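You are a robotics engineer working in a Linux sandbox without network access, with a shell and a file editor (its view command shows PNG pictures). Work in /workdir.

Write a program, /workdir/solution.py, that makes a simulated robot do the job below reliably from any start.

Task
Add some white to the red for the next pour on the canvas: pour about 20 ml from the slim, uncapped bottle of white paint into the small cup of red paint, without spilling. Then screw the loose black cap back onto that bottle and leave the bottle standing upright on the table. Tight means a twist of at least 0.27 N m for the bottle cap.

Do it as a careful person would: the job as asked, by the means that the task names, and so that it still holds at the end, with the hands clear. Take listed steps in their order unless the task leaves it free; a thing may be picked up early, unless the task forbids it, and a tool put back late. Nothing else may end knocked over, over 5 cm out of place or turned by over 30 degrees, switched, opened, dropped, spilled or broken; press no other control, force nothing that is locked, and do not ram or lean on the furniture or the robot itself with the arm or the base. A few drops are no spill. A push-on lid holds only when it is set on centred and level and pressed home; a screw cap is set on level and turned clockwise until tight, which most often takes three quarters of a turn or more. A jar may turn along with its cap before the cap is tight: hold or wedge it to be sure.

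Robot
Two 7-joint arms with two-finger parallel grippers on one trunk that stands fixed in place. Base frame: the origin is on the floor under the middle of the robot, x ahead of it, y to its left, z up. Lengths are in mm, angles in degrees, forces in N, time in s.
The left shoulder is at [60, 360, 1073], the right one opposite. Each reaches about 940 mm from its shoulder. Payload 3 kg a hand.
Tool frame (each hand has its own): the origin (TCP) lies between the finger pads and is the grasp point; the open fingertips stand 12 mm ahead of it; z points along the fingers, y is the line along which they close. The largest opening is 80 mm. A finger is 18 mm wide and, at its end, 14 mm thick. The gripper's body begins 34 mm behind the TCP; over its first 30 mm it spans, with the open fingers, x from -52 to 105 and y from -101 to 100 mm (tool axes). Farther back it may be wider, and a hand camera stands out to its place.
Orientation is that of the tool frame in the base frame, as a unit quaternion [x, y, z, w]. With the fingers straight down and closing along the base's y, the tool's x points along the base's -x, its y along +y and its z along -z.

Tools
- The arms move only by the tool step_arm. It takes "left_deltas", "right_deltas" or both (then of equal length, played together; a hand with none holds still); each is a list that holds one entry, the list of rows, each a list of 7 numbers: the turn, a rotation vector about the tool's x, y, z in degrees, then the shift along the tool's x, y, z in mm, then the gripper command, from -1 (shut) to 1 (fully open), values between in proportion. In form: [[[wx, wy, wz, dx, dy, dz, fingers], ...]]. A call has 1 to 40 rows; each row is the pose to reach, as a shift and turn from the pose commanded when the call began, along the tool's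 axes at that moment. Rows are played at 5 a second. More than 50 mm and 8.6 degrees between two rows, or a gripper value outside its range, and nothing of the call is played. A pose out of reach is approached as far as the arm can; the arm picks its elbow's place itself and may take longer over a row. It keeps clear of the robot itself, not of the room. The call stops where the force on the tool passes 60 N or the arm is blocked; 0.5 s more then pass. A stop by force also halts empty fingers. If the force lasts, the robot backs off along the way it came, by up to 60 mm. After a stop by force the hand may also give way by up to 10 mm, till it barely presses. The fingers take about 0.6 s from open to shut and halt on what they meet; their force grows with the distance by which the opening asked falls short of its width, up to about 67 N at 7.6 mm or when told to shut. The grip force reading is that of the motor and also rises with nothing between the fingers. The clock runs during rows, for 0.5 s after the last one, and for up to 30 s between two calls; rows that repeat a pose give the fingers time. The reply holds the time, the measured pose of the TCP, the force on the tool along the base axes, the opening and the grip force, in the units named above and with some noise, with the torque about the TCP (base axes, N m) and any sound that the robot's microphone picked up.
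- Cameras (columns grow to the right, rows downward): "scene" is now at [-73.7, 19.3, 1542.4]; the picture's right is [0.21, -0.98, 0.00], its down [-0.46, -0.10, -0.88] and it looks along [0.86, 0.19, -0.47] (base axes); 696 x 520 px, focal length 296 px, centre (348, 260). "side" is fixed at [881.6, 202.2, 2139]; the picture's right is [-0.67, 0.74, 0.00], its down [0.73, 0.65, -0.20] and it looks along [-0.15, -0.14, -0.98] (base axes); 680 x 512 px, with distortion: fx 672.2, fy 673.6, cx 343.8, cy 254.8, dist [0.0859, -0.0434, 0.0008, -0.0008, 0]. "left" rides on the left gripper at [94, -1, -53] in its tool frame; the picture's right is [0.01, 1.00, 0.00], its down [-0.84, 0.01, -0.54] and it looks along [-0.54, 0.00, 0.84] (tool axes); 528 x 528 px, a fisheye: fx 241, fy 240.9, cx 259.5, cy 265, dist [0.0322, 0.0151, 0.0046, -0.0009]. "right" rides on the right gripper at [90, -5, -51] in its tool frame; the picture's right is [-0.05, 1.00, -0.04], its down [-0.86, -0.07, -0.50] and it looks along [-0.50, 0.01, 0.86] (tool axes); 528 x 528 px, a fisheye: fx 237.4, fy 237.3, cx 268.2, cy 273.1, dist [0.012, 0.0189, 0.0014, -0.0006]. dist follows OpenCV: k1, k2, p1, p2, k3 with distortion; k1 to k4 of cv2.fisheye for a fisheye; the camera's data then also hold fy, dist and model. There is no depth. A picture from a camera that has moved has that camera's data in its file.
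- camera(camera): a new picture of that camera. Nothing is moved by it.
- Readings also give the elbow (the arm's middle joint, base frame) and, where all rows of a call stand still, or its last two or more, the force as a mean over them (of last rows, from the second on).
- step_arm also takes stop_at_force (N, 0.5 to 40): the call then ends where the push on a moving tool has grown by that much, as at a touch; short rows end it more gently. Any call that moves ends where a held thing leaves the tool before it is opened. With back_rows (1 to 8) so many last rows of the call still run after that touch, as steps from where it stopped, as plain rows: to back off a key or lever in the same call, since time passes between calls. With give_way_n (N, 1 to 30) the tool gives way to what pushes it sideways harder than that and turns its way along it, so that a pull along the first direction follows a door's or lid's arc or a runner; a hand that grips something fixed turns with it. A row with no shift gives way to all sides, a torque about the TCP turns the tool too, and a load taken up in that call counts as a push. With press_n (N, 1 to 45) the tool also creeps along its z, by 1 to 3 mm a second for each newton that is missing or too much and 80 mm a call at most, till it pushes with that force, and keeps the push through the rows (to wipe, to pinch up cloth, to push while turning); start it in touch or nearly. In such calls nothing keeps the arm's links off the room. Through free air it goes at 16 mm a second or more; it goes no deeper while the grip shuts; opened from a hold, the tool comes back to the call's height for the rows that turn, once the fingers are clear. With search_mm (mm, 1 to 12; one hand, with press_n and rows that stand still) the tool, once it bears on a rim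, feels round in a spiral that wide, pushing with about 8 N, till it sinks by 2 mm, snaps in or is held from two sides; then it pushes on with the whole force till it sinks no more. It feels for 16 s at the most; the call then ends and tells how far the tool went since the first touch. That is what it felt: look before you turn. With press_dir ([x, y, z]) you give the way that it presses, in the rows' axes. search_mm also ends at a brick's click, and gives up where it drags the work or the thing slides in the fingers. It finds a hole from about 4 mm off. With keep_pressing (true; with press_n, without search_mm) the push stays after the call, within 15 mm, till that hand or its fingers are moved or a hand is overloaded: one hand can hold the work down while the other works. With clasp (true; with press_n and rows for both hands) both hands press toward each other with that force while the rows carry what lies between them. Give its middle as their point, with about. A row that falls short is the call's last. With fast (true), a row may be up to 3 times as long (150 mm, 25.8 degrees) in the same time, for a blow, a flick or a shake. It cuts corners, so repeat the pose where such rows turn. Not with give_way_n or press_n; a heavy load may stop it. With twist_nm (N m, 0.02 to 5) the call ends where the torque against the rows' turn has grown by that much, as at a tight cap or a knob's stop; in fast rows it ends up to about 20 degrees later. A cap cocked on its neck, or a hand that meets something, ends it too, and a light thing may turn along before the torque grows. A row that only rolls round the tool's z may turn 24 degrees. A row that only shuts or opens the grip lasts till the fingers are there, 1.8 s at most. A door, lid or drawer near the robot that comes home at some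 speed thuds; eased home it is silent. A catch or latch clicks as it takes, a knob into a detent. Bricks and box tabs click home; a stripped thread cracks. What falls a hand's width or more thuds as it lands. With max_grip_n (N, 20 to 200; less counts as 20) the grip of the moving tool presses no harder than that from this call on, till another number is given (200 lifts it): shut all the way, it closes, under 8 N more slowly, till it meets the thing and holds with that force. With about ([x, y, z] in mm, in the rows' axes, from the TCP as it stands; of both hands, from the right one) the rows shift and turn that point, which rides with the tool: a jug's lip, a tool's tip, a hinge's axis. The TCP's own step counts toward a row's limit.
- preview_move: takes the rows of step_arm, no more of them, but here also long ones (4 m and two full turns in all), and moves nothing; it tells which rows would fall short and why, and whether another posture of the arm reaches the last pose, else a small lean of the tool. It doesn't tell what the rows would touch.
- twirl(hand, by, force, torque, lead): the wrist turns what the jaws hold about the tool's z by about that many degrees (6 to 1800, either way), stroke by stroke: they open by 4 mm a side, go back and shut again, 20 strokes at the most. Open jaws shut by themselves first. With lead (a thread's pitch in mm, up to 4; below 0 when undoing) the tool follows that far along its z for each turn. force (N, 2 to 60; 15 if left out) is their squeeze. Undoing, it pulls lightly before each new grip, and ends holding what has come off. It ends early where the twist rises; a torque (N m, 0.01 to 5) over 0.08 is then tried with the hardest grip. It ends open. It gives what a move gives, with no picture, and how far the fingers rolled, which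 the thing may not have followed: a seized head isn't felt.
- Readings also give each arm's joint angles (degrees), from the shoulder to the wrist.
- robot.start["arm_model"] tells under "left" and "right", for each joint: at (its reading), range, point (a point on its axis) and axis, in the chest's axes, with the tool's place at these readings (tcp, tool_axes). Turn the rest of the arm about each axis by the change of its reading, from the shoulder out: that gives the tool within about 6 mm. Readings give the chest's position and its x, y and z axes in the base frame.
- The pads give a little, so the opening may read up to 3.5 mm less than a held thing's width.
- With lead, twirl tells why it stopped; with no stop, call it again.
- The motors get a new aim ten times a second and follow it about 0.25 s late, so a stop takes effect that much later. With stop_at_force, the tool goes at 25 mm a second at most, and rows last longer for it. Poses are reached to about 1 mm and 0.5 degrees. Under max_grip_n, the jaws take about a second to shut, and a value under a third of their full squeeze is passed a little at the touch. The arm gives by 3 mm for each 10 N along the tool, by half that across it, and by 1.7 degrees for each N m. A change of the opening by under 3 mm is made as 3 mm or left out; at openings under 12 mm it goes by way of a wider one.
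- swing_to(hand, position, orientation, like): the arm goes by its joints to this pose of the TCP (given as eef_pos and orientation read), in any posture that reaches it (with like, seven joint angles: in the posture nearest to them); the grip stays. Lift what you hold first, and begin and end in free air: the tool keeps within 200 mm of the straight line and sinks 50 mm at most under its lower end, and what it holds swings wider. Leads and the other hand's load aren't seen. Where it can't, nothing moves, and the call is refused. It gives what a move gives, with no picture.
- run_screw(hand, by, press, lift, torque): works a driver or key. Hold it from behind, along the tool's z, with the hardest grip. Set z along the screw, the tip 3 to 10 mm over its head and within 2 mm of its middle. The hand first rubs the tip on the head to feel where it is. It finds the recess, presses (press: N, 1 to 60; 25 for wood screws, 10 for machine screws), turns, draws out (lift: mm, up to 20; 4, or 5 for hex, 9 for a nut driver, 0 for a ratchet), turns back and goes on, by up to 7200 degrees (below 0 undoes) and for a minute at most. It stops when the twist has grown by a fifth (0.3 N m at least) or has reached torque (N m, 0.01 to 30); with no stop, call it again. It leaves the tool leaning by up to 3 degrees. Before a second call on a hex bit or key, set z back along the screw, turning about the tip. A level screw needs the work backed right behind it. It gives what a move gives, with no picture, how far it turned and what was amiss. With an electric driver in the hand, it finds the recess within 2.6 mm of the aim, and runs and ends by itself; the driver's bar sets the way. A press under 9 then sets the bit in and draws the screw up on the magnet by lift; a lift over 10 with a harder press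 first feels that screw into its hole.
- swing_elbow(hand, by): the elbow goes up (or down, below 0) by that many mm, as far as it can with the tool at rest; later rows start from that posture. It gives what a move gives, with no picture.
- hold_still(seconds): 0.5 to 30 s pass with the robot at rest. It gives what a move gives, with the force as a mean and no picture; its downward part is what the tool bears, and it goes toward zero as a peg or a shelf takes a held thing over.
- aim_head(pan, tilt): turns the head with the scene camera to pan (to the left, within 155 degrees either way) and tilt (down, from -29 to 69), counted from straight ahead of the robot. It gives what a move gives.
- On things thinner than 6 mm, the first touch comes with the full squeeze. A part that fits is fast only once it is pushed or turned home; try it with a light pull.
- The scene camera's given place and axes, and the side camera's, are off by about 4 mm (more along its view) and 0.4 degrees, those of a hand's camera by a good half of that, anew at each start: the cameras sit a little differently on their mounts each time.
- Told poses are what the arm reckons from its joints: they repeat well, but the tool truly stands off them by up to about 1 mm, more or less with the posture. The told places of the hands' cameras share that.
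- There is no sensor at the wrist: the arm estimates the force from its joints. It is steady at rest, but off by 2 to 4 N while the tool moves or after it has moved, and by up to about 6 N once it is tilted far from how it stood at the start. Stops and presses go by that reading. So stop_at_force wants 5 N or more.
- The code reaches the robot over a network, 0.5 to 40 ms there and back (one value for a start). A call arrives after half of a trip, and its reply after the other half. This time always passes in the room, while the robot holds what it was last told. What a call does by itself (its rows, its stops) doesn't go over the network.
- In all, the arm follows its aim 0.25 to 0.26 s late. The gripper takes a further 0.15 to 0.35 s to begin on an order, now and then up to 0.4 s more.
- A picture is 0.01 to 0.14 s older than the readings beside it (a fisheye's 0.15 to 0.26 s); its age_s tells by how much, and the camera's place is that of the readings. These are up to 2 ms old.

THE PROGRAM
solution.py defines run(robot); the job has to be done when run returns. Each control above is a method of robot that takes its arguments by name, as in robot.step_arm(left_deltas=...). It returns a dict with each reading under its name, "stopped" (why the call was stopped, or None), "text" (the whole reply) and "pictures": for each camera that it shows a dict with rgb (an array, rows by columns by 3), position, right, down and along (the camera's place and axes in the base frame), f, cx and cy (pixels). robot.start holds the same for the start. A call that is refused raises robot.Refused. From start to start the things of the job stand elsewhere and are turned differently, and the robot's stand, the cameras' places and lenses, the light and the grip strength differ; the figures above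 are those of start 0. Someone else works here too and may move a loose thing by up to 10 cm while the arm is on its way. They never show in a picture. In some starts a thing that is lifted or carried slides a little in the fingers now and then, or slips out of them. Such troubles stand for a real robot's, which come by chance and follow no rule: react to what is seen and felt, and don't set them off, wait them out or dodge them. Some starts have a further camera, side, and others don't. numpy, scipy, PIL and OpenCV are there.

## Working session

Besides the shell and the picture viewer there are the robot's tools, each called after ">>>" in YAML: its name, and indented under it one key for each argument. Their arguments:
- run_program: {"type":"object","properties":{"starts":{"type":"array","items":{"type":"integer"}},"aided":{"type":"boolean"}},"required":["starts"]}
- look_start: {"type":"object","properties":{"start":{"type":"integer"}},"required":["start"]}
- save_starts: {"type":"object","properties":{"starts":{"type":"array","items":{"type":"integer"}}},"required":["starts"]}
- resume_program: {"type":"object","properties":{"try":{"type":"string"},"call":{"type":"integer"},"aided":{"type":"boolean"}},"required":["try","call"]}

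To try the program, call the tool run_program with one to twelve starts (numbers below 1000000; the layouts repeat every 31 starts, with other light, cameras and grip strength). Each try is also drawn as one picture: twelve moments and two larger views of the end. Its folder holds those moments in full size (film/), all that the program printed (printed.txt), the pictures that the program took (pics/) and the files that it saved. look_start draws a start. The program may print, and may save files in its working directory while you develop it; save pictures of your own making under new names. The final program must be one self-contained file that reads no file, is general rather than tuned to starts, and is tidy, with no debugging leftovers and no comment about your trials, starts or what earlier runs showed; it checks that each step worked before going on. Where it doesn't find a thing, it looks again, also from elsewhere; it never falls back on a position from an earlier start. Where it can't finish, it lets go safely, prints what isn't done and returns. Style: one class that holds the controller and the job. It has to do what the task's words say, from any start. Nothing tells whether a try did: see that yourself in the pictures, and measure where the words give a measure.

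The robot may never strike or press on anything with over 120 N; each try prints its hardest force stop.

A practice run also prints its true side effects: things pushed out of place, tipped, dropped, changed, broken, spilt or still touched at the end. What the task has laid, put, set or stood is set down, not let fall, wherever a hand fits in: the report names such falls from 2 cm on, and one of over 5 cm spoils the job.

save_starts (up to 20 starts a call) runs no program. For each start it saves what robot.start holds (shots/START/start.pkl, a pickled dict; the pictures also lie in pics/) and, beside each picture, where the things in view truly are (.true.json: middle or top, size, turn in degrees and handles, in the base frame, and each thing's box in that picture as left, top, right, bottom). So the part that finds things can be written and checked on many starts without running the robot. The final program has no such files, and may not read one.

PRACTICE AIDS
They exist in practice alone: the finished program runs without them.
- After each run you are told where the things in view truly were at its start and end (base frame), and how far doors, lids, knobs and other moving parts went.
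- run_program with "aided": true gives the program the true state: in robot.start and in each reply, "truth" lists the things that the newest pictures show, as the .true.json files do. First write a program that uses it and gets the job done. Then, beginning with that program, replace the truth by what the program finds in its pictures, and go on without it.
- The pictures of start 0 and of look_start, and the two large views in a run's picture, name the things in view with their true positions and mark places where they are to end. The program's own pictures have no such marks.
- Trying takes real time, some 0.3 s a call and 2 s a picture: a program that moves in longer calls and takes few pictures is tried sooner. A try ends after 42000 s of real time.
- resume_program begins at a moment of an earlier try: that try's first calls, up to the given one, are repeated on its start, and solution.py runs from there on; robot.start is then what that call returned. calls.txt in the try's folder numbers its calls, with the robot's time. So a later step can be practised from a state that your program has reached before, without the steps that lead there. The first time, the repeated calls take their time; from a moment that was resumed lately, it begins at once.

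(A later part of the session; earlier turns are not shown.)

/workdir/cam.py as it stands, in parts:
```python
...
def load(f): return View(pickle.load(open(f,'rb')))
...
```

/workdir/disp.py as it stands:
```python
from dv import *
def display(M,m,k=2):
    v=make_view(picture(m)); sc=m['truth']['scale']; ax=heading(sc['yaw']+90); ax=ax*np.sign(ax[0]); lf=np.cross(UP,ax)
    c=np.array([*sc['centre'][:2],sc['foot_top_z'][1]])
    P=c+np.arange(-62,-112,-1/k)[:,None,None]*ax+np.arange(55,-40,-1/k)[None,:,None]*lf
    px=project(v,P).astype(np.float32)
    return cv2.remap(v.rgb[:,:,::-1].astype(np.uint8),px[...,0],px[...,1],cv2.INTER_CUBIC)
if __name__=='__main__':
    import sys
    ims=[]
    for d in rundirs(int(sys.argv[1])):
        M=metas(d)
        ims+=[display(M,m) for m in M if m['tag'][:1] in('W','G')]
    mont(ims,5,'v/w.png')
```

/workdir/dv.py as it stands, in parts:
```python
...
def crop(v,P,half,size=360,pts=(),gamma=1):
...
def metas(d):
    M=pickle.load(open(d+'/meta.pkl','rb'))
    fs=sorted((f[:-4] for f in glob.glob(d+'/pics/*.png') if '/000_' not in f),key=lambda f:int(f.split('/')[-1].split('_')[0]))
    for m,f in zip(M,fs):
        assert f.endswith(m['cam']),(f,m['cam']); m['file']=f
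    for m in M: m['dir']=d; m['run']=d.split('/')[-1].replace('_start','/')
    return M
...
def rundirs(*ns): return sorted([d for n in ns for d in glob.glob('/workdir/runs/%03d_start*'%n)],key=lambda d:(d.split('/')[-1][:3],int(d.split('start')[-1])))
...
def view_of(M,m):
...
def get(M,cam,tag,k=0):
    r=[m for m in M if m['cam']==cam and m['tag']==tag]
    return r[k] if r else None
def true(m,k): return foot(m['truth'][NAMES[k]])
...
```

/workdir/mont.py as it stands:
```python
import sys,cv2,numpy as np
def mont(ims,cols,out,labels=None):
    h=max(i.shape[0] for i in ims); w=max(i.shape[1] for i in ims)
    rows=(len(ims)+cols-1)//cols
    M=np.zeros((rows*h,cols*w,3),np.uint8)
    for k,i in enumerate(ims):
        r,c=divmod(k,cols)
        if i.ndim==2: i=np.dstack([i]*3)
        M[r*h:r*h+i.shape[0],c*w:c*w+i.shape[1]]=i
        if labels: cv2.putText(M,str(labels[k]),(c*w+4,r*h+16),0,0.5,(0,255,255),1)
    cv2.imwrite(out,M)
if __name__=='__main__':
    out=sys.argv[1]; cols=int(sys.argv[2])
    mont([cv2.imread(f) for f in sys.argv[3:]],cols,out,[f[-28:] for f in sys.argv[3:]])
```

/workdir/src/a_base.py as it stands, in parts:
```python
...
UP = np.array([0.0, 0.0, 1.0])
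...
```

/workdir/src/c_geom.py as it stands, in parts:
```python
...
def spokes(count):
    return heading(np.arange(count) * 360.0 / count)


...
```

>>> run_program:
  starts: [275,306,337,368,399,213,0,2,3,7,11,25]
  aided: true

```text
start 275: the program ran to its end; ended at 237 s after 198 calls; force stops 0; side effects: cup red was pushed out of place; picture: runs/025_start275/film.png
truly, at the start (base frame, mm): white paint bottle middle [778.0, -66.0, 872.0], turned 60.0 degrees; red paint cup middle [769.0, 34.0, 821.0], turned 58.0 degrees; bottle cap middle [786.0, -261.0, 803.0], turned -90.0 degrees
truly, at the end (base frame, mm): white paint bottle middle [779.0, -344.0, 872.0], turned 12.0 degrees; red paint cup middle [947.0, -212.0, 839.0], turned 38.0 degrees
truly, parts that move: scale tare button slides from 0 (shut) to 2 (open) mm: -0 at the start, -0 to -0 on the way, -0 at the end; spray bottle trigger turns from 0 (shut) to 20 (open) degrees: -0 at the start, -0 to -0 on the way, -0 at the end; orange pot lid turns from 0 (shut) to 130 (open) degrees: -0 at the start, -0 to -0 on the way, -0 at the end

start 306: the program ran to its end; ended at 240 s after 203 calls; force stops 0; side effects: cup red was pushed out of place; picture: runs/025_start306/film.png
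truly, at the start (base frame, mm): white paint bottle middle [778.0, -66.0, 872.0], turned 60.0 degrees; red paint cup middle [769.0, 34.0, 821.0], turned 58.0 degrees; bottle cap middle [786.0, -261.0, 803.0], turned -90.0 degrees; scale tare button middle [891.0, -258.0, 814.0], slid to -0.0 (shut 0.0, open 2.0)
truly, at the end (base frame, mm): white paint bottle middle [781.0, -346.0, 872.0], turned 8.0 degrees; red paint cup middle [950.0, -213.0, 839.0], turned 37.0 degrees
truly, parts that move: scale tare button slides from 0 (shut) to 2 (open) mm: -0 at the start, -0 to -0 on the way, -0 at the end; spray bottle trigger turns from 0 (shut) to 20 (open) degrees: -0 at the start, -0 to -0 on the way, -0 at the end; orange pot lid turns from 0 (shut) to 130 (open) degrees: -0 at the start, -0 to -0 on the way, -0 at the end

start 337: the program ran to its end; ended at 126 s after 128 calls; force stops 0; side effects: bottle white is still touched; picture: runs/025_start337/film.png
truly, at the start (base frame, mm): white paint bottle middle [778.0, -66.0, 872.0], turned 60.0 degrees; red paint cup middle [769.0, 34.0, 821.0], turned 58.0 degrees; bottle cap middle [786.0, -261.0, 803.0], turned -90.0 degrees
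truly, at the end (base frame, mm): white paint bottle middle [772.0, -69.0, 906.0], turned 49.0 degrees; red paint cup middle [769.0, 34.0, 821.0], turned 58.0 degrees; green-tipped stir stick middle [963.0, -62.0, 843.0], turned 159.0 degrees; bottle cap middle [786.0, -261.0, 803.0], turned -90.0 degrees; green paint cup middle [986.0, -70.0, 821.0], turned -43.0 degrees; scale tare button middle [891.0, -258.0, 814.0], slid to -0.0 (shut 0.0, open 2.0); scale middle [987.0, -223.0, 804.0], turned -103.0 degrees; blue-tipped stir stick middle [1099.0, -30.0, 841.0], turned -144.0 degrees; blue paint cup middle [1116.0, -18.0, 821.0], turned -40.0 degrees; sponge middle [909.0, -416.0, 811.0]
truly, parts that move: scale tare button slides from 0 (shut) to 2 (open) mm: -0 at the start, -0 to -0 on the way, -0 at the end
Traceback (most recent call last):
  File "solution.py", line 1332, in g
    try: r = f(*a, **k)
             ~^^^^^^^^^
  File "solution.py", line 970, in check_grip
    raise RuntimeError("the bottle has slid in the fingers")
RuntimeError: the bottle has slid in the fingers

start 368: the program ran to its end; ended at 125 s after 126 calls; force stops 0; side effects: bottle white is still touched; picture: runs/025_start368/film.png
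truly, at the start (base frame, mm): white paint bottle middle [778.0, -66.0, 872.0], turned 60.0 degrees; red paint cup middle [769.0, 34.0, 821.0], turned 58.0 degrees
truly, at the end (base frame, mm): white paint bottle middle [779.0, -65.0, 909.0], turned 52.0 degrees; red paint cup middle [769.0, 34.0, 821.0], turned 58.0 degrees; green-tipped stir stick middle [964.0, -61.0, 843.0], turned 159.0 degrees; bottle cap middle [786.0, -261.0, 803.0], turned -90.0 degrees; green paint cup middle [986.0, -70.0, 821.0], turned -43.0 degrees; scale tare button middle [891.0, -258.0, 814.0], slid to -0.0 (shut 0.0, open 2.0); scale middle [987.0, -223.0, 804.0], turned -103.0 degrees; blue-tipped stir stick middle [1099.0, -30.0, 841.0], turned -144.0 degrees; blue paint cup middle [1116.0, -17.0, 821.0], turned -40.0 degrees; sponge middle [909.0, -415.0, 811.0]
truly, parts that move: scale tare button slides from 0 (shut) to 2 (open) mm: -0 at the start, -0 to -0 on the way, -0 at the end
Traceback (most recent call last):
  File "solution.py", line 1332, in g
    try: r = f(*a, **k)
             ~^^^^^^^^^
  File "solution.py", line 970, in check_grip
    raise RuntimeError("the bottle has slid in the fingers")
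RuntimeError: the bottle has slid in the fingers

start 399: the program ran to its end; ended at 120 s after 127 calls; force stops 0; side effects: bottle white is still touched; picture: runs/025_start399/film.png
truly, at the start (base frame, mm): white paint bottle middle [778.0, -66.0, 872.0], turned 60.0 degrees; red paint cup middle [769.0, 34.0, 821.0], turned 58.0 degrees
truly, at the end (base frame, mm): white paint bottle middle [780.0, -67.0, 873.0], turned 52.0 degrees; red paint cup middle [769.0, 34.0, 821.0], turned 58.0 degrees; green-tipped stir stick middle [964.0, -61.0, 843.0], turned 159.0 degrees; bottle cap middle [786.0, -261.0, 803.0], turned -90.0 degrees; green paint cup middle [986.0, -70.0, 821.0], turned -43.0 degrees; scale tare button middle [891.0, -258.0, 814.0], slid to -0.0 (shut 0.0, open 2.0); scale middle [987.0, -223.0, 804.0], turned -103.0 degrees; blue-tipped stir stick middle [1099.0, -30.0, 841.0], turned -144.0 degrees; blue paint cup middle [1116.0, -17.0, 821.0], turned -40.0 degrees; sponge middle [909.0, -415.0, 811.0]; clear mixing cup middle [1177.0, -274.0, 821.0], turned -113.0 degrees
truly, parts that move: scale tare button slides from 0 (shut) to 2 (open) mm: -0 at the start, -0 to -0 on the way, -0 at the end
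Traceback (most recent call last):
  File "solution.py", line 1332, in g
    try: r = f(*a, **k)
             ~^^^^^^^^^
  File "solution.py", line 970, in check_grip
    raise RuntimeError("the bottle has slid in the fingers")
RuntimeError: the bottle has slid in the fingers

start 213: the program ran to its end; ended at 243 s after 207 calls; force stops 0; side effects: cup red was pushed out of place; picture: runs/025_start213/film.png
truly, at the start (base frame, mm): white paint bottle middle [778.0, -66.0, 872.0], turned 60.0 degrees; red paint cup middle [769.0, 34.0, 821.0], turned 58.0 degrees
truly, at the end (base frame, mm): white paint bottle middle [789.0, -352.0, 872.0], turned 4.0 degrees; red paint cup middle [948.0, -213.0, 839.0], turned 39.0 degrees
truly, parts that move: scale tare button slides from 0 (shut) to 2 (open) mm: -0 at the start, -0 to -0 on the way, -0 at the end; spray bottle trigger turns from 0 (shut) to 20 (open) degrees: -0 at the start, -0 to -0 on the way, -0 at the end; orange pot lid turns from 0 (shut) to 130 (open) degrees: -0 at the start, -0 to -0 on the way, -0 at the end

start 0: the program ran to its end; ended at 342 s after 210 calls; force stops 0; side effects: none; picture: runs/025_start0/film.png
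truly, at the start (base frame, mm): white paint bottle middle [876.0, 222.0, 881.0], turned -102.0 degrees; red paint cup middle [675.0, 129.0, 831.0], turned 165.0 degrees; bottle cap middle [799.0, -122.0, 812.0], turned -59.0 degrees; scale tare button middle [944.0, -165.0, 823.0], slid to -0.0 (shut 0.0, open 2.0)
truly, at the end (base frame, mm): white paint bottle middle [741.0, -239.0, 881.0], turned -121.0 degrees; red paint cup middle [675.0, 129.0, 831.0], turned 165.0 degrees; bottle cap middle [741.0, -239.0, 953.0], turned -43.0 degrees
truly, parts that move: scale tare button slides from 0 (shut) to 2 (open) mm: -0 at the start, -0 to -0 on the way, -0 at the end; spray bottle trigger turns from 0 (shut) to 20 (open) degrees: -0 at the start, -0 to -0 on the way, -0 at the end; orange pot lid turns from 0 (shut) to 130 (open) degrees: -0 at the start, -0 to -0 on the way, -0 at the end

start 2: the program ran to its end; ended at 241 s after 187 calls; force stops 0; side effects: none; picture: runs/025_start2/film.png
truly, at the start (base frame, mm): white paint bottle middle [828.0, 34.0, 879.0], turned 110.0 degrees; red paint cup middle [752.0, 157.0, 829.0], turned -95.0 degrees; bottle cap middle [745.0, -256.0, 811.0], turned -66.0 degrees
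truly, at the end (base frame, mm): white paint bottle middle [709.0, 0.0, 879.0], turned 84.0 degrees; red paint cup middle [752.0, 157.0, 829.0], turned -95.0 degrees
truly, parts that move: scale tare button slides from 0 (shut) to 2 (open) mm: -0 at the start, -0 to -0 on the way, -0 at the end; spray bottle trigger turns from 0 (shut) to 20 (open) degrees: -0 at the start, -0 to -0 on the way, -0 at the end; orange pot lid turns from 0 (shut) to 130 (open) degrees: -0 at the start, -0 to -0 on the way, -0 at the end

start 3: the program ran to its end; ended at 255 s after 190 calls; force stops 0; side effects: none; picture: runs/025_start3/film.png
truly, at the start (base frame, mm): white paint bottle middle [762.0, -169.0, 870.0], turned -5.0 degrees; red paint cup middle [869.0, -4.0, 820.0], turned -41.0 degrees
truly, at the end (base frame, mm): white paint bottle middle [770.0, -45.0, 870.0], turned 5.0 degrees; red paint cup middle [869.0, -4.0, 820.0], turned -41.0 degrees
truly, parts that move: scale tare button slides from 0 (shut) to 2 (open) mm: -0 at the start, -0 to -0 on the way, -0 at the end; spray bottle trigger turns from 0 (shut) to 20 (open) degrees: -0 at the start, -0 to -0 on the way, -0 at the end; orange pot lid turns from 0 (shut) to 130 (open) degrees: -0 at the start, -0 to -0 on the way, -0 at the end

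start 7: the program ran to its end; ended at 258 s after 190 calls; force stops 0; side effects: none; picture: runs/025_start7/film.png
truly, at the start (base frame, mm): white paint bottle middle [716.0, -233.0, 870.0], turned 72.0 degrees; red paint cup middle [903.0, 112.0, 819.0], turned -150.0 degrees
truly, at the end (base frame, mm): white paint bottle middle [755.0, -14.0, 870.0], turned 89.0 degrees; red paint cup middle [903.0, 112.0, 819.0], turned -150.0 degrees
truly, parts that move: scale tare button slides from 0 (shut) to 2 (open) mm: -0 at the start, -0 to -0 on the way, -0 at the end; spray bottle trigger turns from 0 (shut) to 20 (open) degrees: -0 at the start, -0 to -0 on the way, -0 at the end; orange pot lid turns from 0 (shut) to 130 (open) degrees: -0 at the start, -0 to -0 on the way, -0 at the end

start 11: the program ran to its end; ended at 206 s after 185 calls; force stops 0; side effects: bottle white is still touched; bottle white/cap is still touched; picture: runs/025_start11/film.png
truly, at the start (base frame, mm): white paint bottle middle [710.0, 51.0, 871.0], turned 130.0 degrees; red paint cup middle [793.0, 80.0, 821.0], turned 126.0 degrees; bottle cap middle [765.0, -193.0, 803.0], turned -153.0 degrees; scale tare button middle [883.0, -123.0, 814.0], slid to -0.0 (shut 0.0, open 2.0)
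truly, at the end (base frame, mm): white paint bottle middle [739.0, -15.0, 871.0], turned 150.0 degrees; red paint cup middle [793.0, 80.0, 821.0], turned 126.0 degrees; bottle cap middle [736.0, -20.0, 956.0], turned 109.0 degrees; scale tare button middle [883.0, -123.0, 814.0], slid to -0.0 (shut 0.0, open 2.0); green-tipped stir stick middle [932.0, 86.0, 842.0], turned 110.0 degrees; green paint cup middle [940.0, 63.0, 821.0], turned -92.0 degrees; scale middle [984.0, -135.0, 804.0], turned -129.0 degrees; blue-tipped stir stick middle [1067.0, 8.0, 840.0], turned 133.0 degrees; blue paint cup middle [1082.0, -8.0, 821.0], turned -123.0 degrees
truly, parts that move: scale tare button slides from 0 (shut) to 2 (open) mm: -0 at the start, -0 to -0 on the way, -0 at the end; spray bottle trigger turns from 0 (shut) to 20 (open) degrees: -0 at the start, -0 to -0 on the way, -0 at the end; orange pot lid turns from 0 (shut) to 130 (open) degrees: -0 at the start, -0 to -0 on the way, -0 at the end
Traceback (most recent call last):
  File "solution.py", line 1332, in g
    try: r = f(*a, **k)
             ~^^^^^^^^^
  File "solution.py", line 1256, in seat_cap
    raise RuntimeError("the cap doesn't sink onto the neck")
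RuntimeError: the cap doesn't sink onto the neck

start 25: the program ran to its end; ended at 382 s after 308 calls; force stops 0; side effects: none; picture: runs/025_start25/film.png
truly, at the start (base frame, mm): white paint bottle middle [875.0, 30.0, 883.0], turned 160.0 degrees; red paint cup middle [726.0, 195.0, 833.0], turned -147.0 degrees; bottle cap middle [833.0, -131.0, 815.0], turned -108.0 degrees
truly, at the end (base frame, mm): white paint bottle middle [781.0, -91.0, 883.0], turned 152.0 degrees; red paint cup middle [726.0, 195.0, 833.0], turned -147.0 degrees
truly, parts that move: scale tare button slides from 0 (shut) to 2 (open) mm: -0 at the start, -0 to -0 on the way, -0 at the end; orange pot lid turns from 0 (shut) to 130 (open) degrees: -0 at the start, -0 to -0 on the way, -0 at the end; spray bottle trigger turns from 0 (shut) to 20 (open) degrees: -0 at the start, -0 to -0 on the way, -0 at the end
```

```bash
cd /workdir && cat > pl.py <<'E'
import sys,re,glob
for d in sorted(glob.glob('/workdir/runs/%03d_start*'%int(sys.argv[1])),key=lambda d:int(d.split('start')[-1])):
    if len(sys.argv)>2 and d.split('start')[-1] not in sys.argv[2:]: continue
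    out=[];real=''
    for l in open(d+'/log.txt'):
        if m:=re.search(r'= paint_level \((\S+) (\S+)\)',l): out.append('%.1f/%.0f'%(float(m[1]),10*float(m[2])))
        if m:=re.search(r'GAUGE (\S+) (\S+)',l): out.append('[%.1f>%.1f]'%(float(m[1]),float(m[2])) if float(m[1]) else '')
        if m:=re.search(r'= find_onset (\S+)',l): out.append('on'+m[1][:-1])
        if m:=re.search(r' ! (\S+) RuntimeError',l): out.append('!'+m[1])
        if m:=re.search(r' r(\d+) ',l): real=m[1]
    print(d.split('start')[-1],'r'+real,' '.join(out)[:700])
E
python3 pl.py 25; cat > wg.py <<'E'
from disp import *
import sys
ims=[];lab=[]
for d in rundirs(int(sys.argv[1])):
    M=metas(d)
    for m in M:
        if m['tag'][:1]=='W': ims.append(display(M,m,1.4)); lab.append(M[0]['run'][4:]+m['tag'][1])
mont(ims,8,'v/w.png',lab)
E
python3 wg.py 25; for s in 337 368 399; do echo $s; ./lg 25 $s | tail -32 | grep -v "^ \|^$\|Traceback" | cut -c1-130| tail -14; done
```

```text
0 r1512 36.3/8 36.3/8 36.1/8  on92.4 25.9/6 25.8/6 25.7/6 [20.8>21.2]
2 r1255 30.7/7 30.7/7 30.3/7  on94.8 21.0/7 21.6/6 20.9/7 [20.5>19.2]
3 r1244 31.9/8 33.5/9 33.5/9  on93.2 22.7/9 24.5/9 24.3/8 [20.5>18.8]
7 r1178 33.9/8 34.0/7 34.3/7  on93.9 19.4/4 19.5/3 29.1/2 [13.2>29.5]
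11 r1114 30.3/8 29.8/7 29.9/7  on95.3 20.6/8 20.1/7 20.3/7 [20.8>19.8] !seat_cap !close_bottle
25 r1551 36.4/8 36.4/8 35.5/8  on92.8 35.6/8 35.5/8 34.4/8 [5.0>1.9] on92.8 27.0/8 26.2/7 27.0/7 [20.7>19.3]
213 r1392 33.5/7 33.3/7 33.4/7  on94.8 22.4/7 23.5/6 23.4/6 [20.8>20.4]
275 r1417 34.1/8 35.2/8 34.9/7  on92.7 25.3/8 25.7/8 26.0/7 [20.8>18.1]
306 r1460 34.5/8 35.6/8 35.5/8  on93.5 24.5/8 24.8/7 24.4/7 [21.1>22.1]
337 r1049 35.0/8 34.2/8 34.2/7  on94.0 24.2/8 23.7/7 23.4/6 [20.8>22.0]
368 r1081 35.1/8 34.6/8 34.7/8  on93.3 23.9/8 23.3/8 23.5/7 [20.5>22.9]
399 r1036 32.2/8 31.4/8 31.4/8  on95.3 20.0/8 19.8/8 19.9/8 [20.8>23.6] !grip_bottle !regrip !pour
337
121 119.3 pic 38 r1024 left [770.9 -70.4 854.7] 79.60 bottle[772, -70, 872] t0 cup[769, 34, 821] t0 cap[786, -261, 803] t0
122 119.3 pic 39 r1025 left [770.9 -70.4 854.7] 79.60 bottle[772, -70, 872] t0 cup[769, 34, 821] t0 cap[786, -261, 803] t0
122 119.3   = match_wires ([770.8 -70.4 948 0] 0.24)
122 119.3   = paint_level (23.42 0.65)
122 119.3 GAUGE 20.79 22.02 [35 34.2 34.2]
125 122 pic 40 r1031 left [770.9 -70.4 854.7] 51.50 bottle[772, -70, 872] t0 cup[769, 34, 821] t0 cap[786, -261, 803] t0
125 122   = match_wires ([-0.5 0.2 92.5 -0.5] 0.69)
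128 125.9 pic 41 r1049 left [770.9 -69.7 934.5] 51.30 bottle[772, -69, 906] t0 cup[769, 34, 821] t0 cap[786, -261, 803] t0
128 125.9   = match_wires ([-11.5 -0.9 63.1 -1.5] 0.35)
128 125.9   = match_wires ([-10.5 0.9 94 4] 0.28)
128 125.9   = match_wires ([0.5 0.2 92.1 -2.5] 0.32)
128 125.9   = match_wires ([14.2 1.4 92.8 11.5] 0.36)
128 125.9   = match_wires ([-8 0.9 59.6 -10] 0.38)
RuntimeError: the bottle has slid in the fingers
368
119 118.2 pic 38 r1057 left [777.2 -67.3 853.9] 79.90 bottle[778, -66, 872] t0 cup[769, 34, 821] t0 cap[786, -261, 803] t0
120 118.2 pic 39 r1058 left [777.2 -67.3 853.9] 79.90 bottle[778, -66, 872] t0 cup[769, 34, 821] t0 cap[786, -261, 803] t0
120 118.2   = match_wires ([777.4 -67 947.4 0] 0.29)
120 118.2   = paint_level (23.48 0.69)
120 118.2 GAUGE 20.46 22.91 [35.1 34.6 34.7]
123 120.7 pic 40 r1064 left [777.2 -67.3 853.9] 52.10 bottle[778, -66, 872] t0 cup[769, 34, 821] t0 cap[786, -261, 803] t0
123 120.7   = match_wires ([-0.5 -0.2 92.5 -1.5] 0.68)
126 124.6 pic 41 r1081 left [776.5 -66.4 933.8] 51.80 bottle[779, -65, 909] t1 cup[769, 34, 821] t0 cap[786, -261, 803] t0
126 124.6   = match_wires ([0 0.4 57 1] 0.44)
126 124.6   = match_wires ([-0.8 -0.5 58 2] 0.43)
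126 124.6   = match_wires ([-2.5 -0.8 56.8 -5] 0.48)
126 124.6   = match_wires ([-0.8 -0.5 58 2] 0.43)
126 124.6   = match_wires ([-3.8 0.2 58.7 -4.5] 0.37)
RuntimeError: the bottle has slid in the fingers
399
127 120 ! pour RuntimeError('the bottle has slid in the fingers')
RuntimeError: the bottle has slid in the fingers
```

View /workdir/v/w.png

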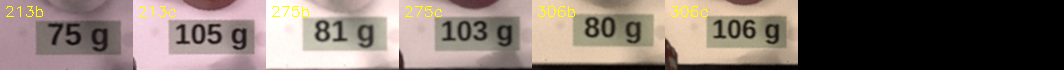

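```bash
cd /workdir && cat > t34.py <<'E'
from dv import *
for d in rundirs(25):
    M=metas(d); print(M[0]['run'],' '.join('%.0fs:%.1f/%.0f'%(m['st']['time_s'],m['st']['left_finger_gap'],m['st']['left_finger_force']) for m in M if m['tag']=='check_grip' and m['cam']=='left')[:190])
ims=[];lab=[]
for r,ks in(('337',(-2,-1)),('368',(-1,)),('399',(-2,-1))):
    M=metas('runs/025_start'+r)
    for k in ks: ims.append(cv2.resize(cv2.imread(M[k]['file']+'.png'),(396,396))); lab.append(r)
M=metas('runs/025_start7'); m=[m for m in M if m['tag']=='gauge_paint'][-1]; ims.append(cv2.resize(cv2.imread(m['file']+'.png'),(396,396))); lab.append('7')
mont(ims,3,'v/d1.png',lab)
E
python3 t34.py; ./lg 25 399 | grep -B32 "! grip_bottle" | grep -v "pic 3[4-8]\|paint_level"| cut -c1-125
```

```text
025/0 50s:50.8/67 54s:50.8/67 88s:50.4/67 117s:50.4/68 122s:50.4/67 130s:50.4/67 160s:50.4/67 171s:50.4/67 172s:50.4/68
025/2 50s:51.2/31 54s:51.2/32 91s:51.2/32 118s:51.2/32 122s:51.2/32 130s:51.2/32 152s:51.2/32
025/3 54s:51.2/56 58s:50.8/56 93s:50.5/56 122s:50.5/56 126s:50.5/56 135s:50.5/56 161s:50.5/56
025/7 55s:51.0/41 59s:51.0/42 95s:51.0/41 126s:51.0/41 131s:50.9/42 139s:50.9/41 161s:50.9/41
025/11 50s:51.1/56 54s:51.1/57 89s:51.1/57 116s:50.8/57 121s:50.8/57 128s:50.8/57 180s:50.8/57
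025/25 50s:52.1/35 54s:51.8/35 88s:51.8/35 116s:51.6/35 120s:51.6/35 155s:51.6/35 186s:51.8/35 190s:51.6/34 198s:51.6/35 268s:51.6/35 277s:51.6/34 291s:51.4/35 292s:51.4/35
025/213 49s:51.3/67 53s:51.3/67 92s:51.0/67 120s:51.0/67 124s:51.0/67 132s:51.0/66
025/275 50s:51.6/54 54s:51.6/54 88s:51.4/54 115s:51.4/54 119s:51.4/54 127s:51.4/54
025/306 48s:51.1/67 52s:51.1/67 88s:51.1/66 117s:51.1/67 120s:51.1/66 129s:50.9/68
025/337 52s:52.1/32 56s:52.1/31 92s:51.7/31 122s:51.5/31 126s:51.3/31
025/368 52s:52.3/30 56s:52.3/30 93s:52.1/30 121s:52.1/30 125s:51.8/30
025/399 50s:51.2/40 54s:51.2/40 92s:51.0/40 120s:52.5/40
95 91.7 > stand_bottle [778.6 -67.8 794.9] 31.29 22
97 95.5 > touch_down left 30
98 99      step_arm ["stopped in row 15 (left hand): FORCE [778.7 -67.4 855] [-0.4 2.6 1.8] 50.40
98 99   = touch_down True
98 99 > regrip
98 99 > release_bottle
104 104.8   = match_wires ([-0.5 0 91.8 -0.5] 0.71)
105 106   = release_bottle left
106 106.7 > grip_bottle left
108 107.7   = match_wires ([-0.5 -0.2 92.8 -0.5] 0.70)
112 110.7 > gauge_paint [778.3 -68.2 946.7]
116 113.2   = match_wires ([778 -67.6 948.4 0] 0.19)
120 115.4 pic 39 r1017 left [778.8 -67.9 861.7] 79.60 bottle[779, -67, 872] t0 cup[769, 34, 821] t0 cap[786, -261, 803] t0
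120 115.4   = match_wires ([778.3 -67.8 948 0] 0.25)
123 117.6 pic 40 r1023 left [779.1 -67.2 853.9] 79.60 bottle[779, -67, 872] t0 cup[769, 34, 821] t0 cap[786, -261, 803] t0
124 117.6 pic 41 r1024 left [779.1 -67.2 853.9] 79.60 bottle[779, -67, 872] t0 cup[769, 34, 821] t0 cap[786, -261, 803] t0
124 117.6   = match_wires ([778.5 -67.7 947.4 0] 0.23)
124 117.6 GAUGE 20.79 23.65 [32.2 31.4 31.4]
127 120 pic 42 r1036 left [779.1 -67.7 854.6] 52.50 bottle[780, -67, 873] t4 cup[769, 34, 821] t0 cap[786, -261, 803] t0
127 120   = match_wires ([0 0.2 96.8 3.5] 0.42)
127 120   = match_wires ([1 -0.7 93.4 0] 0.41)
127 120   = match_wires ([16 -1.2 91.3 -3.5] 0.35)
127 120   = match_wires ([13.5 0 92.6 9.5] 0.42)
127 120   = match_wires ([7.2 0.9 96.1 -6] 0.33)
127 120 ! grip_bottle RuntimeError('the bottle has slid in the fingers')
```

View /workdir/v/d1.png

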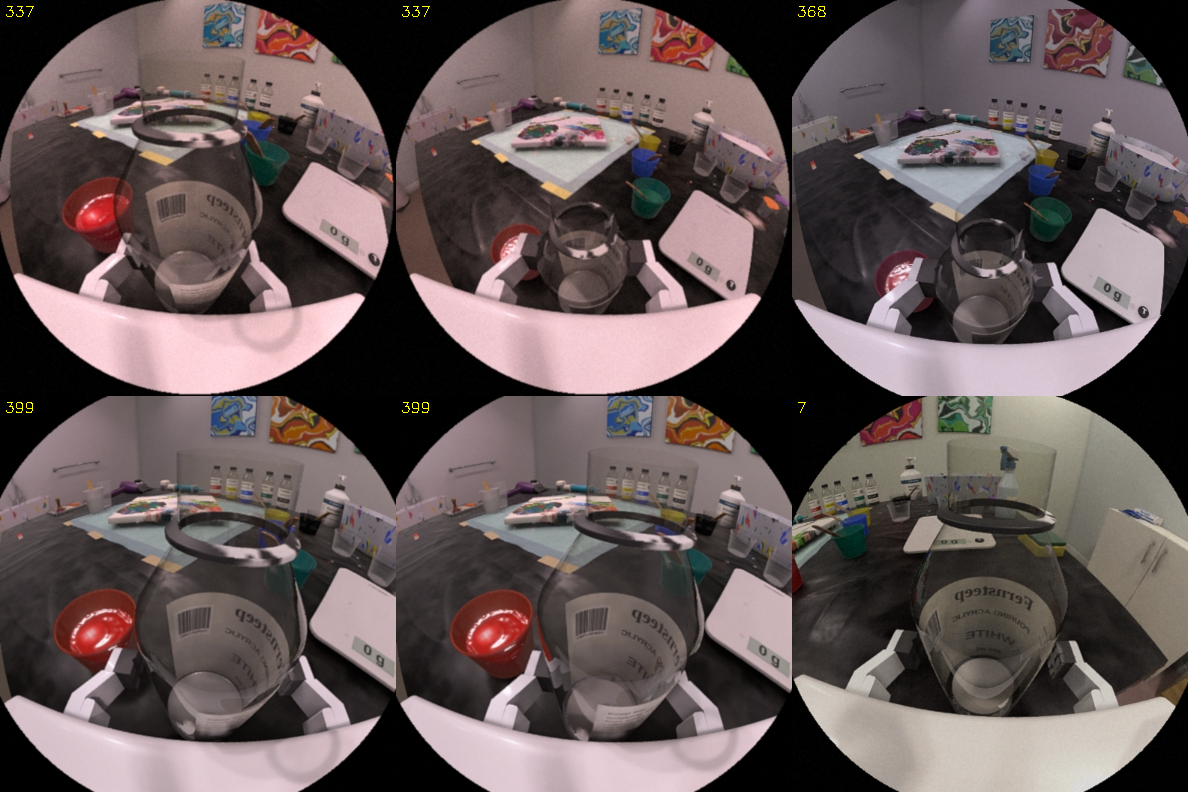

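```bash
cd /workdir && F='s/pic \([0-9]*\) r[0-9]* left/p\1/; s/cup\[.*//; s/{.*}//; s/  = match_wires/mw/'; ./lg 25 7 | sed "$F" | sed -n '/> let_flow/,/GAUGE 1/p' | grep -v " p[0-9]* " | cut -d' ' -f2- | cut -c1-60 | paste - - | column -t -s$'\t'; echo; ./lg 25 25 | sed "$F" | sed -n '/> let_flow/,/> stand_b/p' | grep -v " p[0-9]* " | head -36 | cut -d' ' -f2- | cut -c1-60 | paste - - | column -t -s$'\t'; W=200 ./lg 25 11 | sed -n '/> seat_cap/,/! seat/p' | sed 's/cup\[[^]]*\] t0//'
```

```text
175 178.9 > seat_cap
177 179.9 pic 55 r1100 left [739.2 -14.7 854.4] 50.80 bottle[739, -15, 871] t0  cap[718, -259, 997] t178
177 179.9   = match_wires ([-0.5 0.2 93 0] 0.64)
181 185.3 pic 56 r1111 left [739.3 -14.7 854.4] 50.80 bottle[739, -15, 871] t0  cap[738, -15, 962] t179
181 185.3   = match_wires ([-0.5 0.7 98.5 0] 0.46)
181 185.3   = match_wires ([-0.5 0.7 98.5 0] 0.46)
181 185.3   = see_cap None
183 186.4 pic 57 r1114 left [739.3 -14.7 854.4] 50.80 bottle[739, -15, 871] t0  cap[738, -15, 962] t179
183 186.4   = match_wires ([-0.5 0.7 98.5 0] 0.48)
183 186.4   = match_wires ([-0.5 0.7 98.5 0] 0.48)
183 186.4   = see_cap None
183 186.4 > touch_down right 22
184 188.5      step_arm ["stopped in row 7 (right hand): FORCE [739.3 -14.6 964] [0.7 0.3 2.6] 29.10
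184 188.5   = touch_down True
185 205.6      step_arm ['the right tool went since the first touch: [-2.8, -5.1, -0.1]'] [736.5 -19.6 963.8] [3.7 -1.6 9.5] 29.10
185 205.6 ! seat_cap RuntimeError("the cap doesn't sink onto the neck")bash: column: command not found
bash: column: command not found
```

```bash
cd /workdir && F='s/pic \([0-9]*\) r[0-9]* left/p\1/; s/cup\[.*//; s/{.*}//; s/  = match_wires/mw/'; ./lg 25 7 | sed "$F" | sed -n '/> let_flow/,/GAUGE 1/p' | grep -v " p[0-9]* " | cut -d' ' -f2- | cut -c1-60 | paste - - ; echo; ./lg 25 25 | sed "$F" | sed -n '/> let_flow/,/> stand_b/p' | grep -v " p[0-9]* " | head -36 | cut -d' ' -f2- | cut -c1-60 | paste - - ; W=220 ./lg 25 11 | sed -n '/> take_cap/,/> seat/p' | sed 's/bottle\[.*cap/cap/' | cut -c1-150; grep -o "cap\[[^]]*\] t[0-9]*" runs/025_start11/log.txt | uniq | head; for f in runs/0[12]*/log.txt; do grep -o -m1 "cap\[[^]]*\] t[0-9]*" $f | sed 's/.* t/t/'; done | sort | uniq -c
```

```text
68.4 > let_flow  18	69.5   = find_rim [901.6 112.9 846.5]
69.5   = check_cup [901.6 112.9 790.1]	69.5 > find_onset 
69.5 > tip  86.20 4	72.5   = find_rim [901.8 113 846.4]
72.5   = check_cup [901.8 113 790.1]	72.5 > tip  90.20 2
74.8 mw ([1.5 0.4 92.8 -0.5] 0.66)	74.8 NECK 89.90 [-0.5 -0.4 -0.4 -0.4 -0.4 -0.4]
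74.8 > tip  91.70 2	76.7 mw ([1 0.4 92.6 -0.5] 0.66)
76.7 NECK 91.63 [-0.4 -0.4 -0.4 -0.4 -0.4 -0.4]	76.7 > tip  92.70 2
78.6 mw ([2.5 0.7 92.3 0.5] 0.64)	78.6 NECK 92.37 [-0.4 -0.4 -0.4 -0.4 -0.4 -0.4]
78.6 > tip  93.40 2	80.4 mw ([3 0.5 91.8 -0.5] 0.57)
80.4 NECK 93.33 [-0.4 -0.4 -0.4 -0.4 -0.3 -0.3]	80.4 > tip  94.10 2
82.3 mw ([3.2 0.4 92.1 0.5] 0.58)	82.3 NECK 94.02 [-0.4 -0.3 -0.3 -0.1 -0.1 -0]
82.3   = find_onset 93.97	82.3 > tip  99.47 2
84.6 mw ([1.8 0 92.5 -0.5] 0.57)	84.6 NECK 99 [-0 -0.1 -0.1 -0.1 -0 -0]
85.7 mw ([2 0 92.5 -0.5] 0.52)	85.7 mw ([3 0.2 92 -0.5] 0.49)
85.7 mw ([3 0.2 91.9 -0.5] 0.49)	85.7 mw ([4.5 0.2 90.9 6.5] 0.49)
85.7 mw ([7.8 -0.4 90.7 -4] 0.46)	85.7 NECK 99 [-0.1 -0.1 -0.1 -0.1 -0 -0]
87 mw ([3 0.2 92.1 -1] 0.48)	87 mw ([4 0.2 92 0] 0.48)
87 mw ([7.2 -0.4 91 -2] 0.45)	87 mw ([4.5 0.2 91 6.5] 0.48)
87 mw ([2.5 0.2 92.8 -7.5] 0.41)	87 NECK 99 [-0 -0.1 -0 -0 0 0]
87 > tip  60 8	91.2 > tip  0 6
94.9 mw ([5 -0.2 90.7 11] 0.45)	94.9 mw ([3.2 0.1 88 10.5] 0.48)
94.9 mw ([3 -0.2 92.4 1] 0.61)	94.9 > stand_bottle [715.3 -232.1 790.1] -12.01 22
101 > touch_down left 30	104.3      step_arm ["stopped in row 13 (left hand): FORCE [
104.3   = touch_down True	104.3 > regrip
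104.3 > release_bottle	110.2 mw ([1.5 0.3 92.8 -1] 0.74)
111.7   = release_bottle left	112.4 > grip_bottle left
113.5 mw ([0.5 1.2 96.5 0] 0.77)	116.6 > gauge_paint [714.7 -230.8 945.4]
119.2 mw ([714.2 -231 947.2 0] 0.39)	119.2   = paint_level (19.44 0.40)
121.5 mw ([714.4 -231 946.9 0] 0.34)	121.5   = paint_level (19.54 0.26)
123.9 mw ([715.4 -231.2 945.9 0] 0.33)	123.9   = paint_level (29.14 0.19)
123.9 GAUGE 13.20 29.54 [33.9 34 34.3]	

63.3 > let_flow  18	64.3   = find_rim [723.7 196 859.9]
64.3   = check_cup [723.7 196 807.2]	64.3 > find_onset 
64.3 > tip  85.29 4	67.3   = find_rim [723.4 195.9 859.5]
67.3   = check_cup [723.4 195.9 807.2]	67.3 > tip  89.29 2
69.6 mw ([2.8 -0.6 93 0.5] 0.50)	69.6 mw ([12.2 -1.9 92 5] 0.42)
69.6 mw ([2.8 -0.6 93 0.5] 0.50)	69.6 mw ([7.2 -0.4 90.9 8] 0.45)
69.6 mw ([6 0.2 92.5 -7] 0.36)	69.6 NECK 88.50 [-1.2 -1.1 -1.2 -1.2 -1.1 -1.1]
69.6 > tip  90.79 2	71.6 mw ([3.5 -0.4 92.8 1] 0.53)
71.6 mw ([6.5 0 91.1 8] 0.44)	71.6 mw ([10.2 -0.6 90.9 -2] 0.45)
71.6 mw ([11.5 -0.4 89.2 11] 0.43)	71.6 mw ([9.2 -0.7 91.2 -3] 0.42)
71.6 NECK 89.91 [-1.1 -1.2 -1.1 -1.2 -1.1 -1.1]	71.6 > tip  91.79 2
73.6 mw ([5 -0.4 92.5 1] 0.44)	73.6 mw ([5.5 -0.4 92.3 1] 0.43)
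73.6 mw ([10.2 -1.1 91.4 -1] 0.40)	73.6 mw ([5.8 -0.4 92.1 4.5] 0.44)
73.6 mw ([10 -1.1 91.4 -2.5] 0.41)	73.6 NECK 91.07 [-1.1 -1.2 -1.2 -1.2 -1.2 -1.1]
73.6 > tip  92.49 2	75.7 mw ([3.2 0.1 93.2 0.5] 0.46)
75.7 mw ([3.2 0.1 93.2 0.5] 0.46)	75.7 mw ([6.2 0 92.4 1.5] 0.37)
75.7 mw ([6.2 -0.2 91.8 4.5] 0.41)	75.7 mw ([9.8 -1.6 91.3 -4.5] 0.36)
75.7 NECK 91.88 [-1.1 -1.2 -1.2 -1 -0.7 -0.5]	75.7 > tip  93.19 2
134 128.2 > take_cap
134 128.2 > find_cap
137 132.4 pic 44 r1018 right [706.2 -207 1044.4] 80 cap[765, -193, 803] t0
138 132.4 pic 45 r1019 right [706.2 -207 1044.4] 80 cap[765, -193, 803] t0
139 132.4 pic 46 r1020 right [706.2 -207 1044.4] 80 cap[765, -193, 803] t0
139 132.4   = find_disc ([765 -193 810.5] 0.62)
139 132.4   = plan_cap_grasp {merit=17.62 yaw=88.33 lean=0}
143 139.3 pic 47 r1032 right [765 -192.4 915.8] 80 cap[765, -193, 803] t0
143 139.3   = find_disc ([765 -193 810.5] 0.64)
143 139.3 > feel_table [765 -193 795.1] <a>
147 143.6 > touch_down right 31.40
148 147.1      step_arm ["stopped in row 15 (right hand): FORCE [765 -193.2 806.7] [-0.2 0.5 1.9] 56.10
148 147.1   = touch_down True
148 147.1   = feel_table True
153 153.2      step_arm ['heard: thud', 'stopped in row 9 (right hand): the held thing left the tool; the commanded pose is now the measured one'] [76
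154 154.7   = take_cap False
154 154.7 > take_cap
155 156.4 > find_cap
158 160.3 pic 48 r1066 right [707 -206.7 1044.5] 80 cap[748, -254, 803] t180
159 160.3 pic 49 r1067 right [707 -206.7 1044.5] 80 cap[748, -254, 803] t180
160 160.3 pic 50 r1067 right [707 -206.7 1044.5] 80 cap[748, -254, 803] t180
160 160.3   = find_disc ([747 -254 810.5] 0.33)
163 162.1 pic 51 r1071 right [711.1 -201.6 1045.3] 80 cap[748, -254, 803] t180
164 162.1 pic 52 r1071 right [711.1 -201.6 1045.3] 80 cap[748, -254, 803] t180
165 162.1 pic 53 r1072 right [711.1 -201.6 1045.3] 80 cap[748, -254, 803] t180
165 162.1   = find_disc ([748 -253 810.5] 0.33)
165 162.1   = plan_cap_grasp {merit=25 yaw=53.85 lean=0}
169 167.1 pic 54 r1080 right [748.1 -253.1 915.3] 80 cap[748, -254, 803] t180
169 167.1   = find_disc ([749 -254 810.5] 0.31)
169 167.1 > feel_table [749 -254 795.1] <a>
170 169.2 > touch_down right 31.40
171 172.6      step_arm ["stopped in row 14 (right hand): FORCE [749.1 -254 806.8] [0 0.2 1.2] 56.10
171 172.6   = touch_down True
171 172.6   = feel_table True
175 178.9   = take_cap True
175 178.9 > seat_cap
cap[765.0, -193.0, 803.0] t0
cap[748.0, -254.0, 803.0] t180
cap[718.0, -259.0, 997.0] t178
cap[738.0, -15.0, 962.0] t179
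     49 t0
```

```bash
cd /workdir && grep -l "left the tool\|thud" runs/*/log.txt; python3 - <<'E'
from dv import *
from collections import Counter
print(Counter(t.get('tilt') for f in glob.glob('shots/*/pics/*.true.json') for t in json.load(open(f))['things'] if t['name']=='bottle cap'),len(os.listdir('shots')))
M=metas('runs/025_start11'); ims=[];lab=[]
for k in (44,47,48,54):
    m=M[k-1]; v=view_of(M,m); ims.append(crop(v,true(m,'cap')+8*UP,45,300,gamma=0.55)); lab.append(k)
m=M[55]; ims.append(crop(view_of(M,m),true(m,'cap'),130,300,gamma=0.7)); lab.append(56)
M=metas('runs/025_start7'); G=[m for m in M if m['tag']=='gauge_paint']
for m,L in((G[4],34.3),(G[7],19.5),(G[11],19.5)):
    v=view_of(M,m); b=np.array([714.8,-231,946.5-152]); ims.append(crop(v,b+25*UP,62,300,[b+L*UP+25.5*spokes(24)],0.7)); lab.append('7')
mont(ims,4,'v/d2.png',lab)
E
```

```text
runs/011_start12/log.txt
runs/011_start3/log.txt
runs/014_start10/log.txt
runs/014_start13/log.txt
runs/025_start11/log.txt
Counter({0: 156}) 51
```

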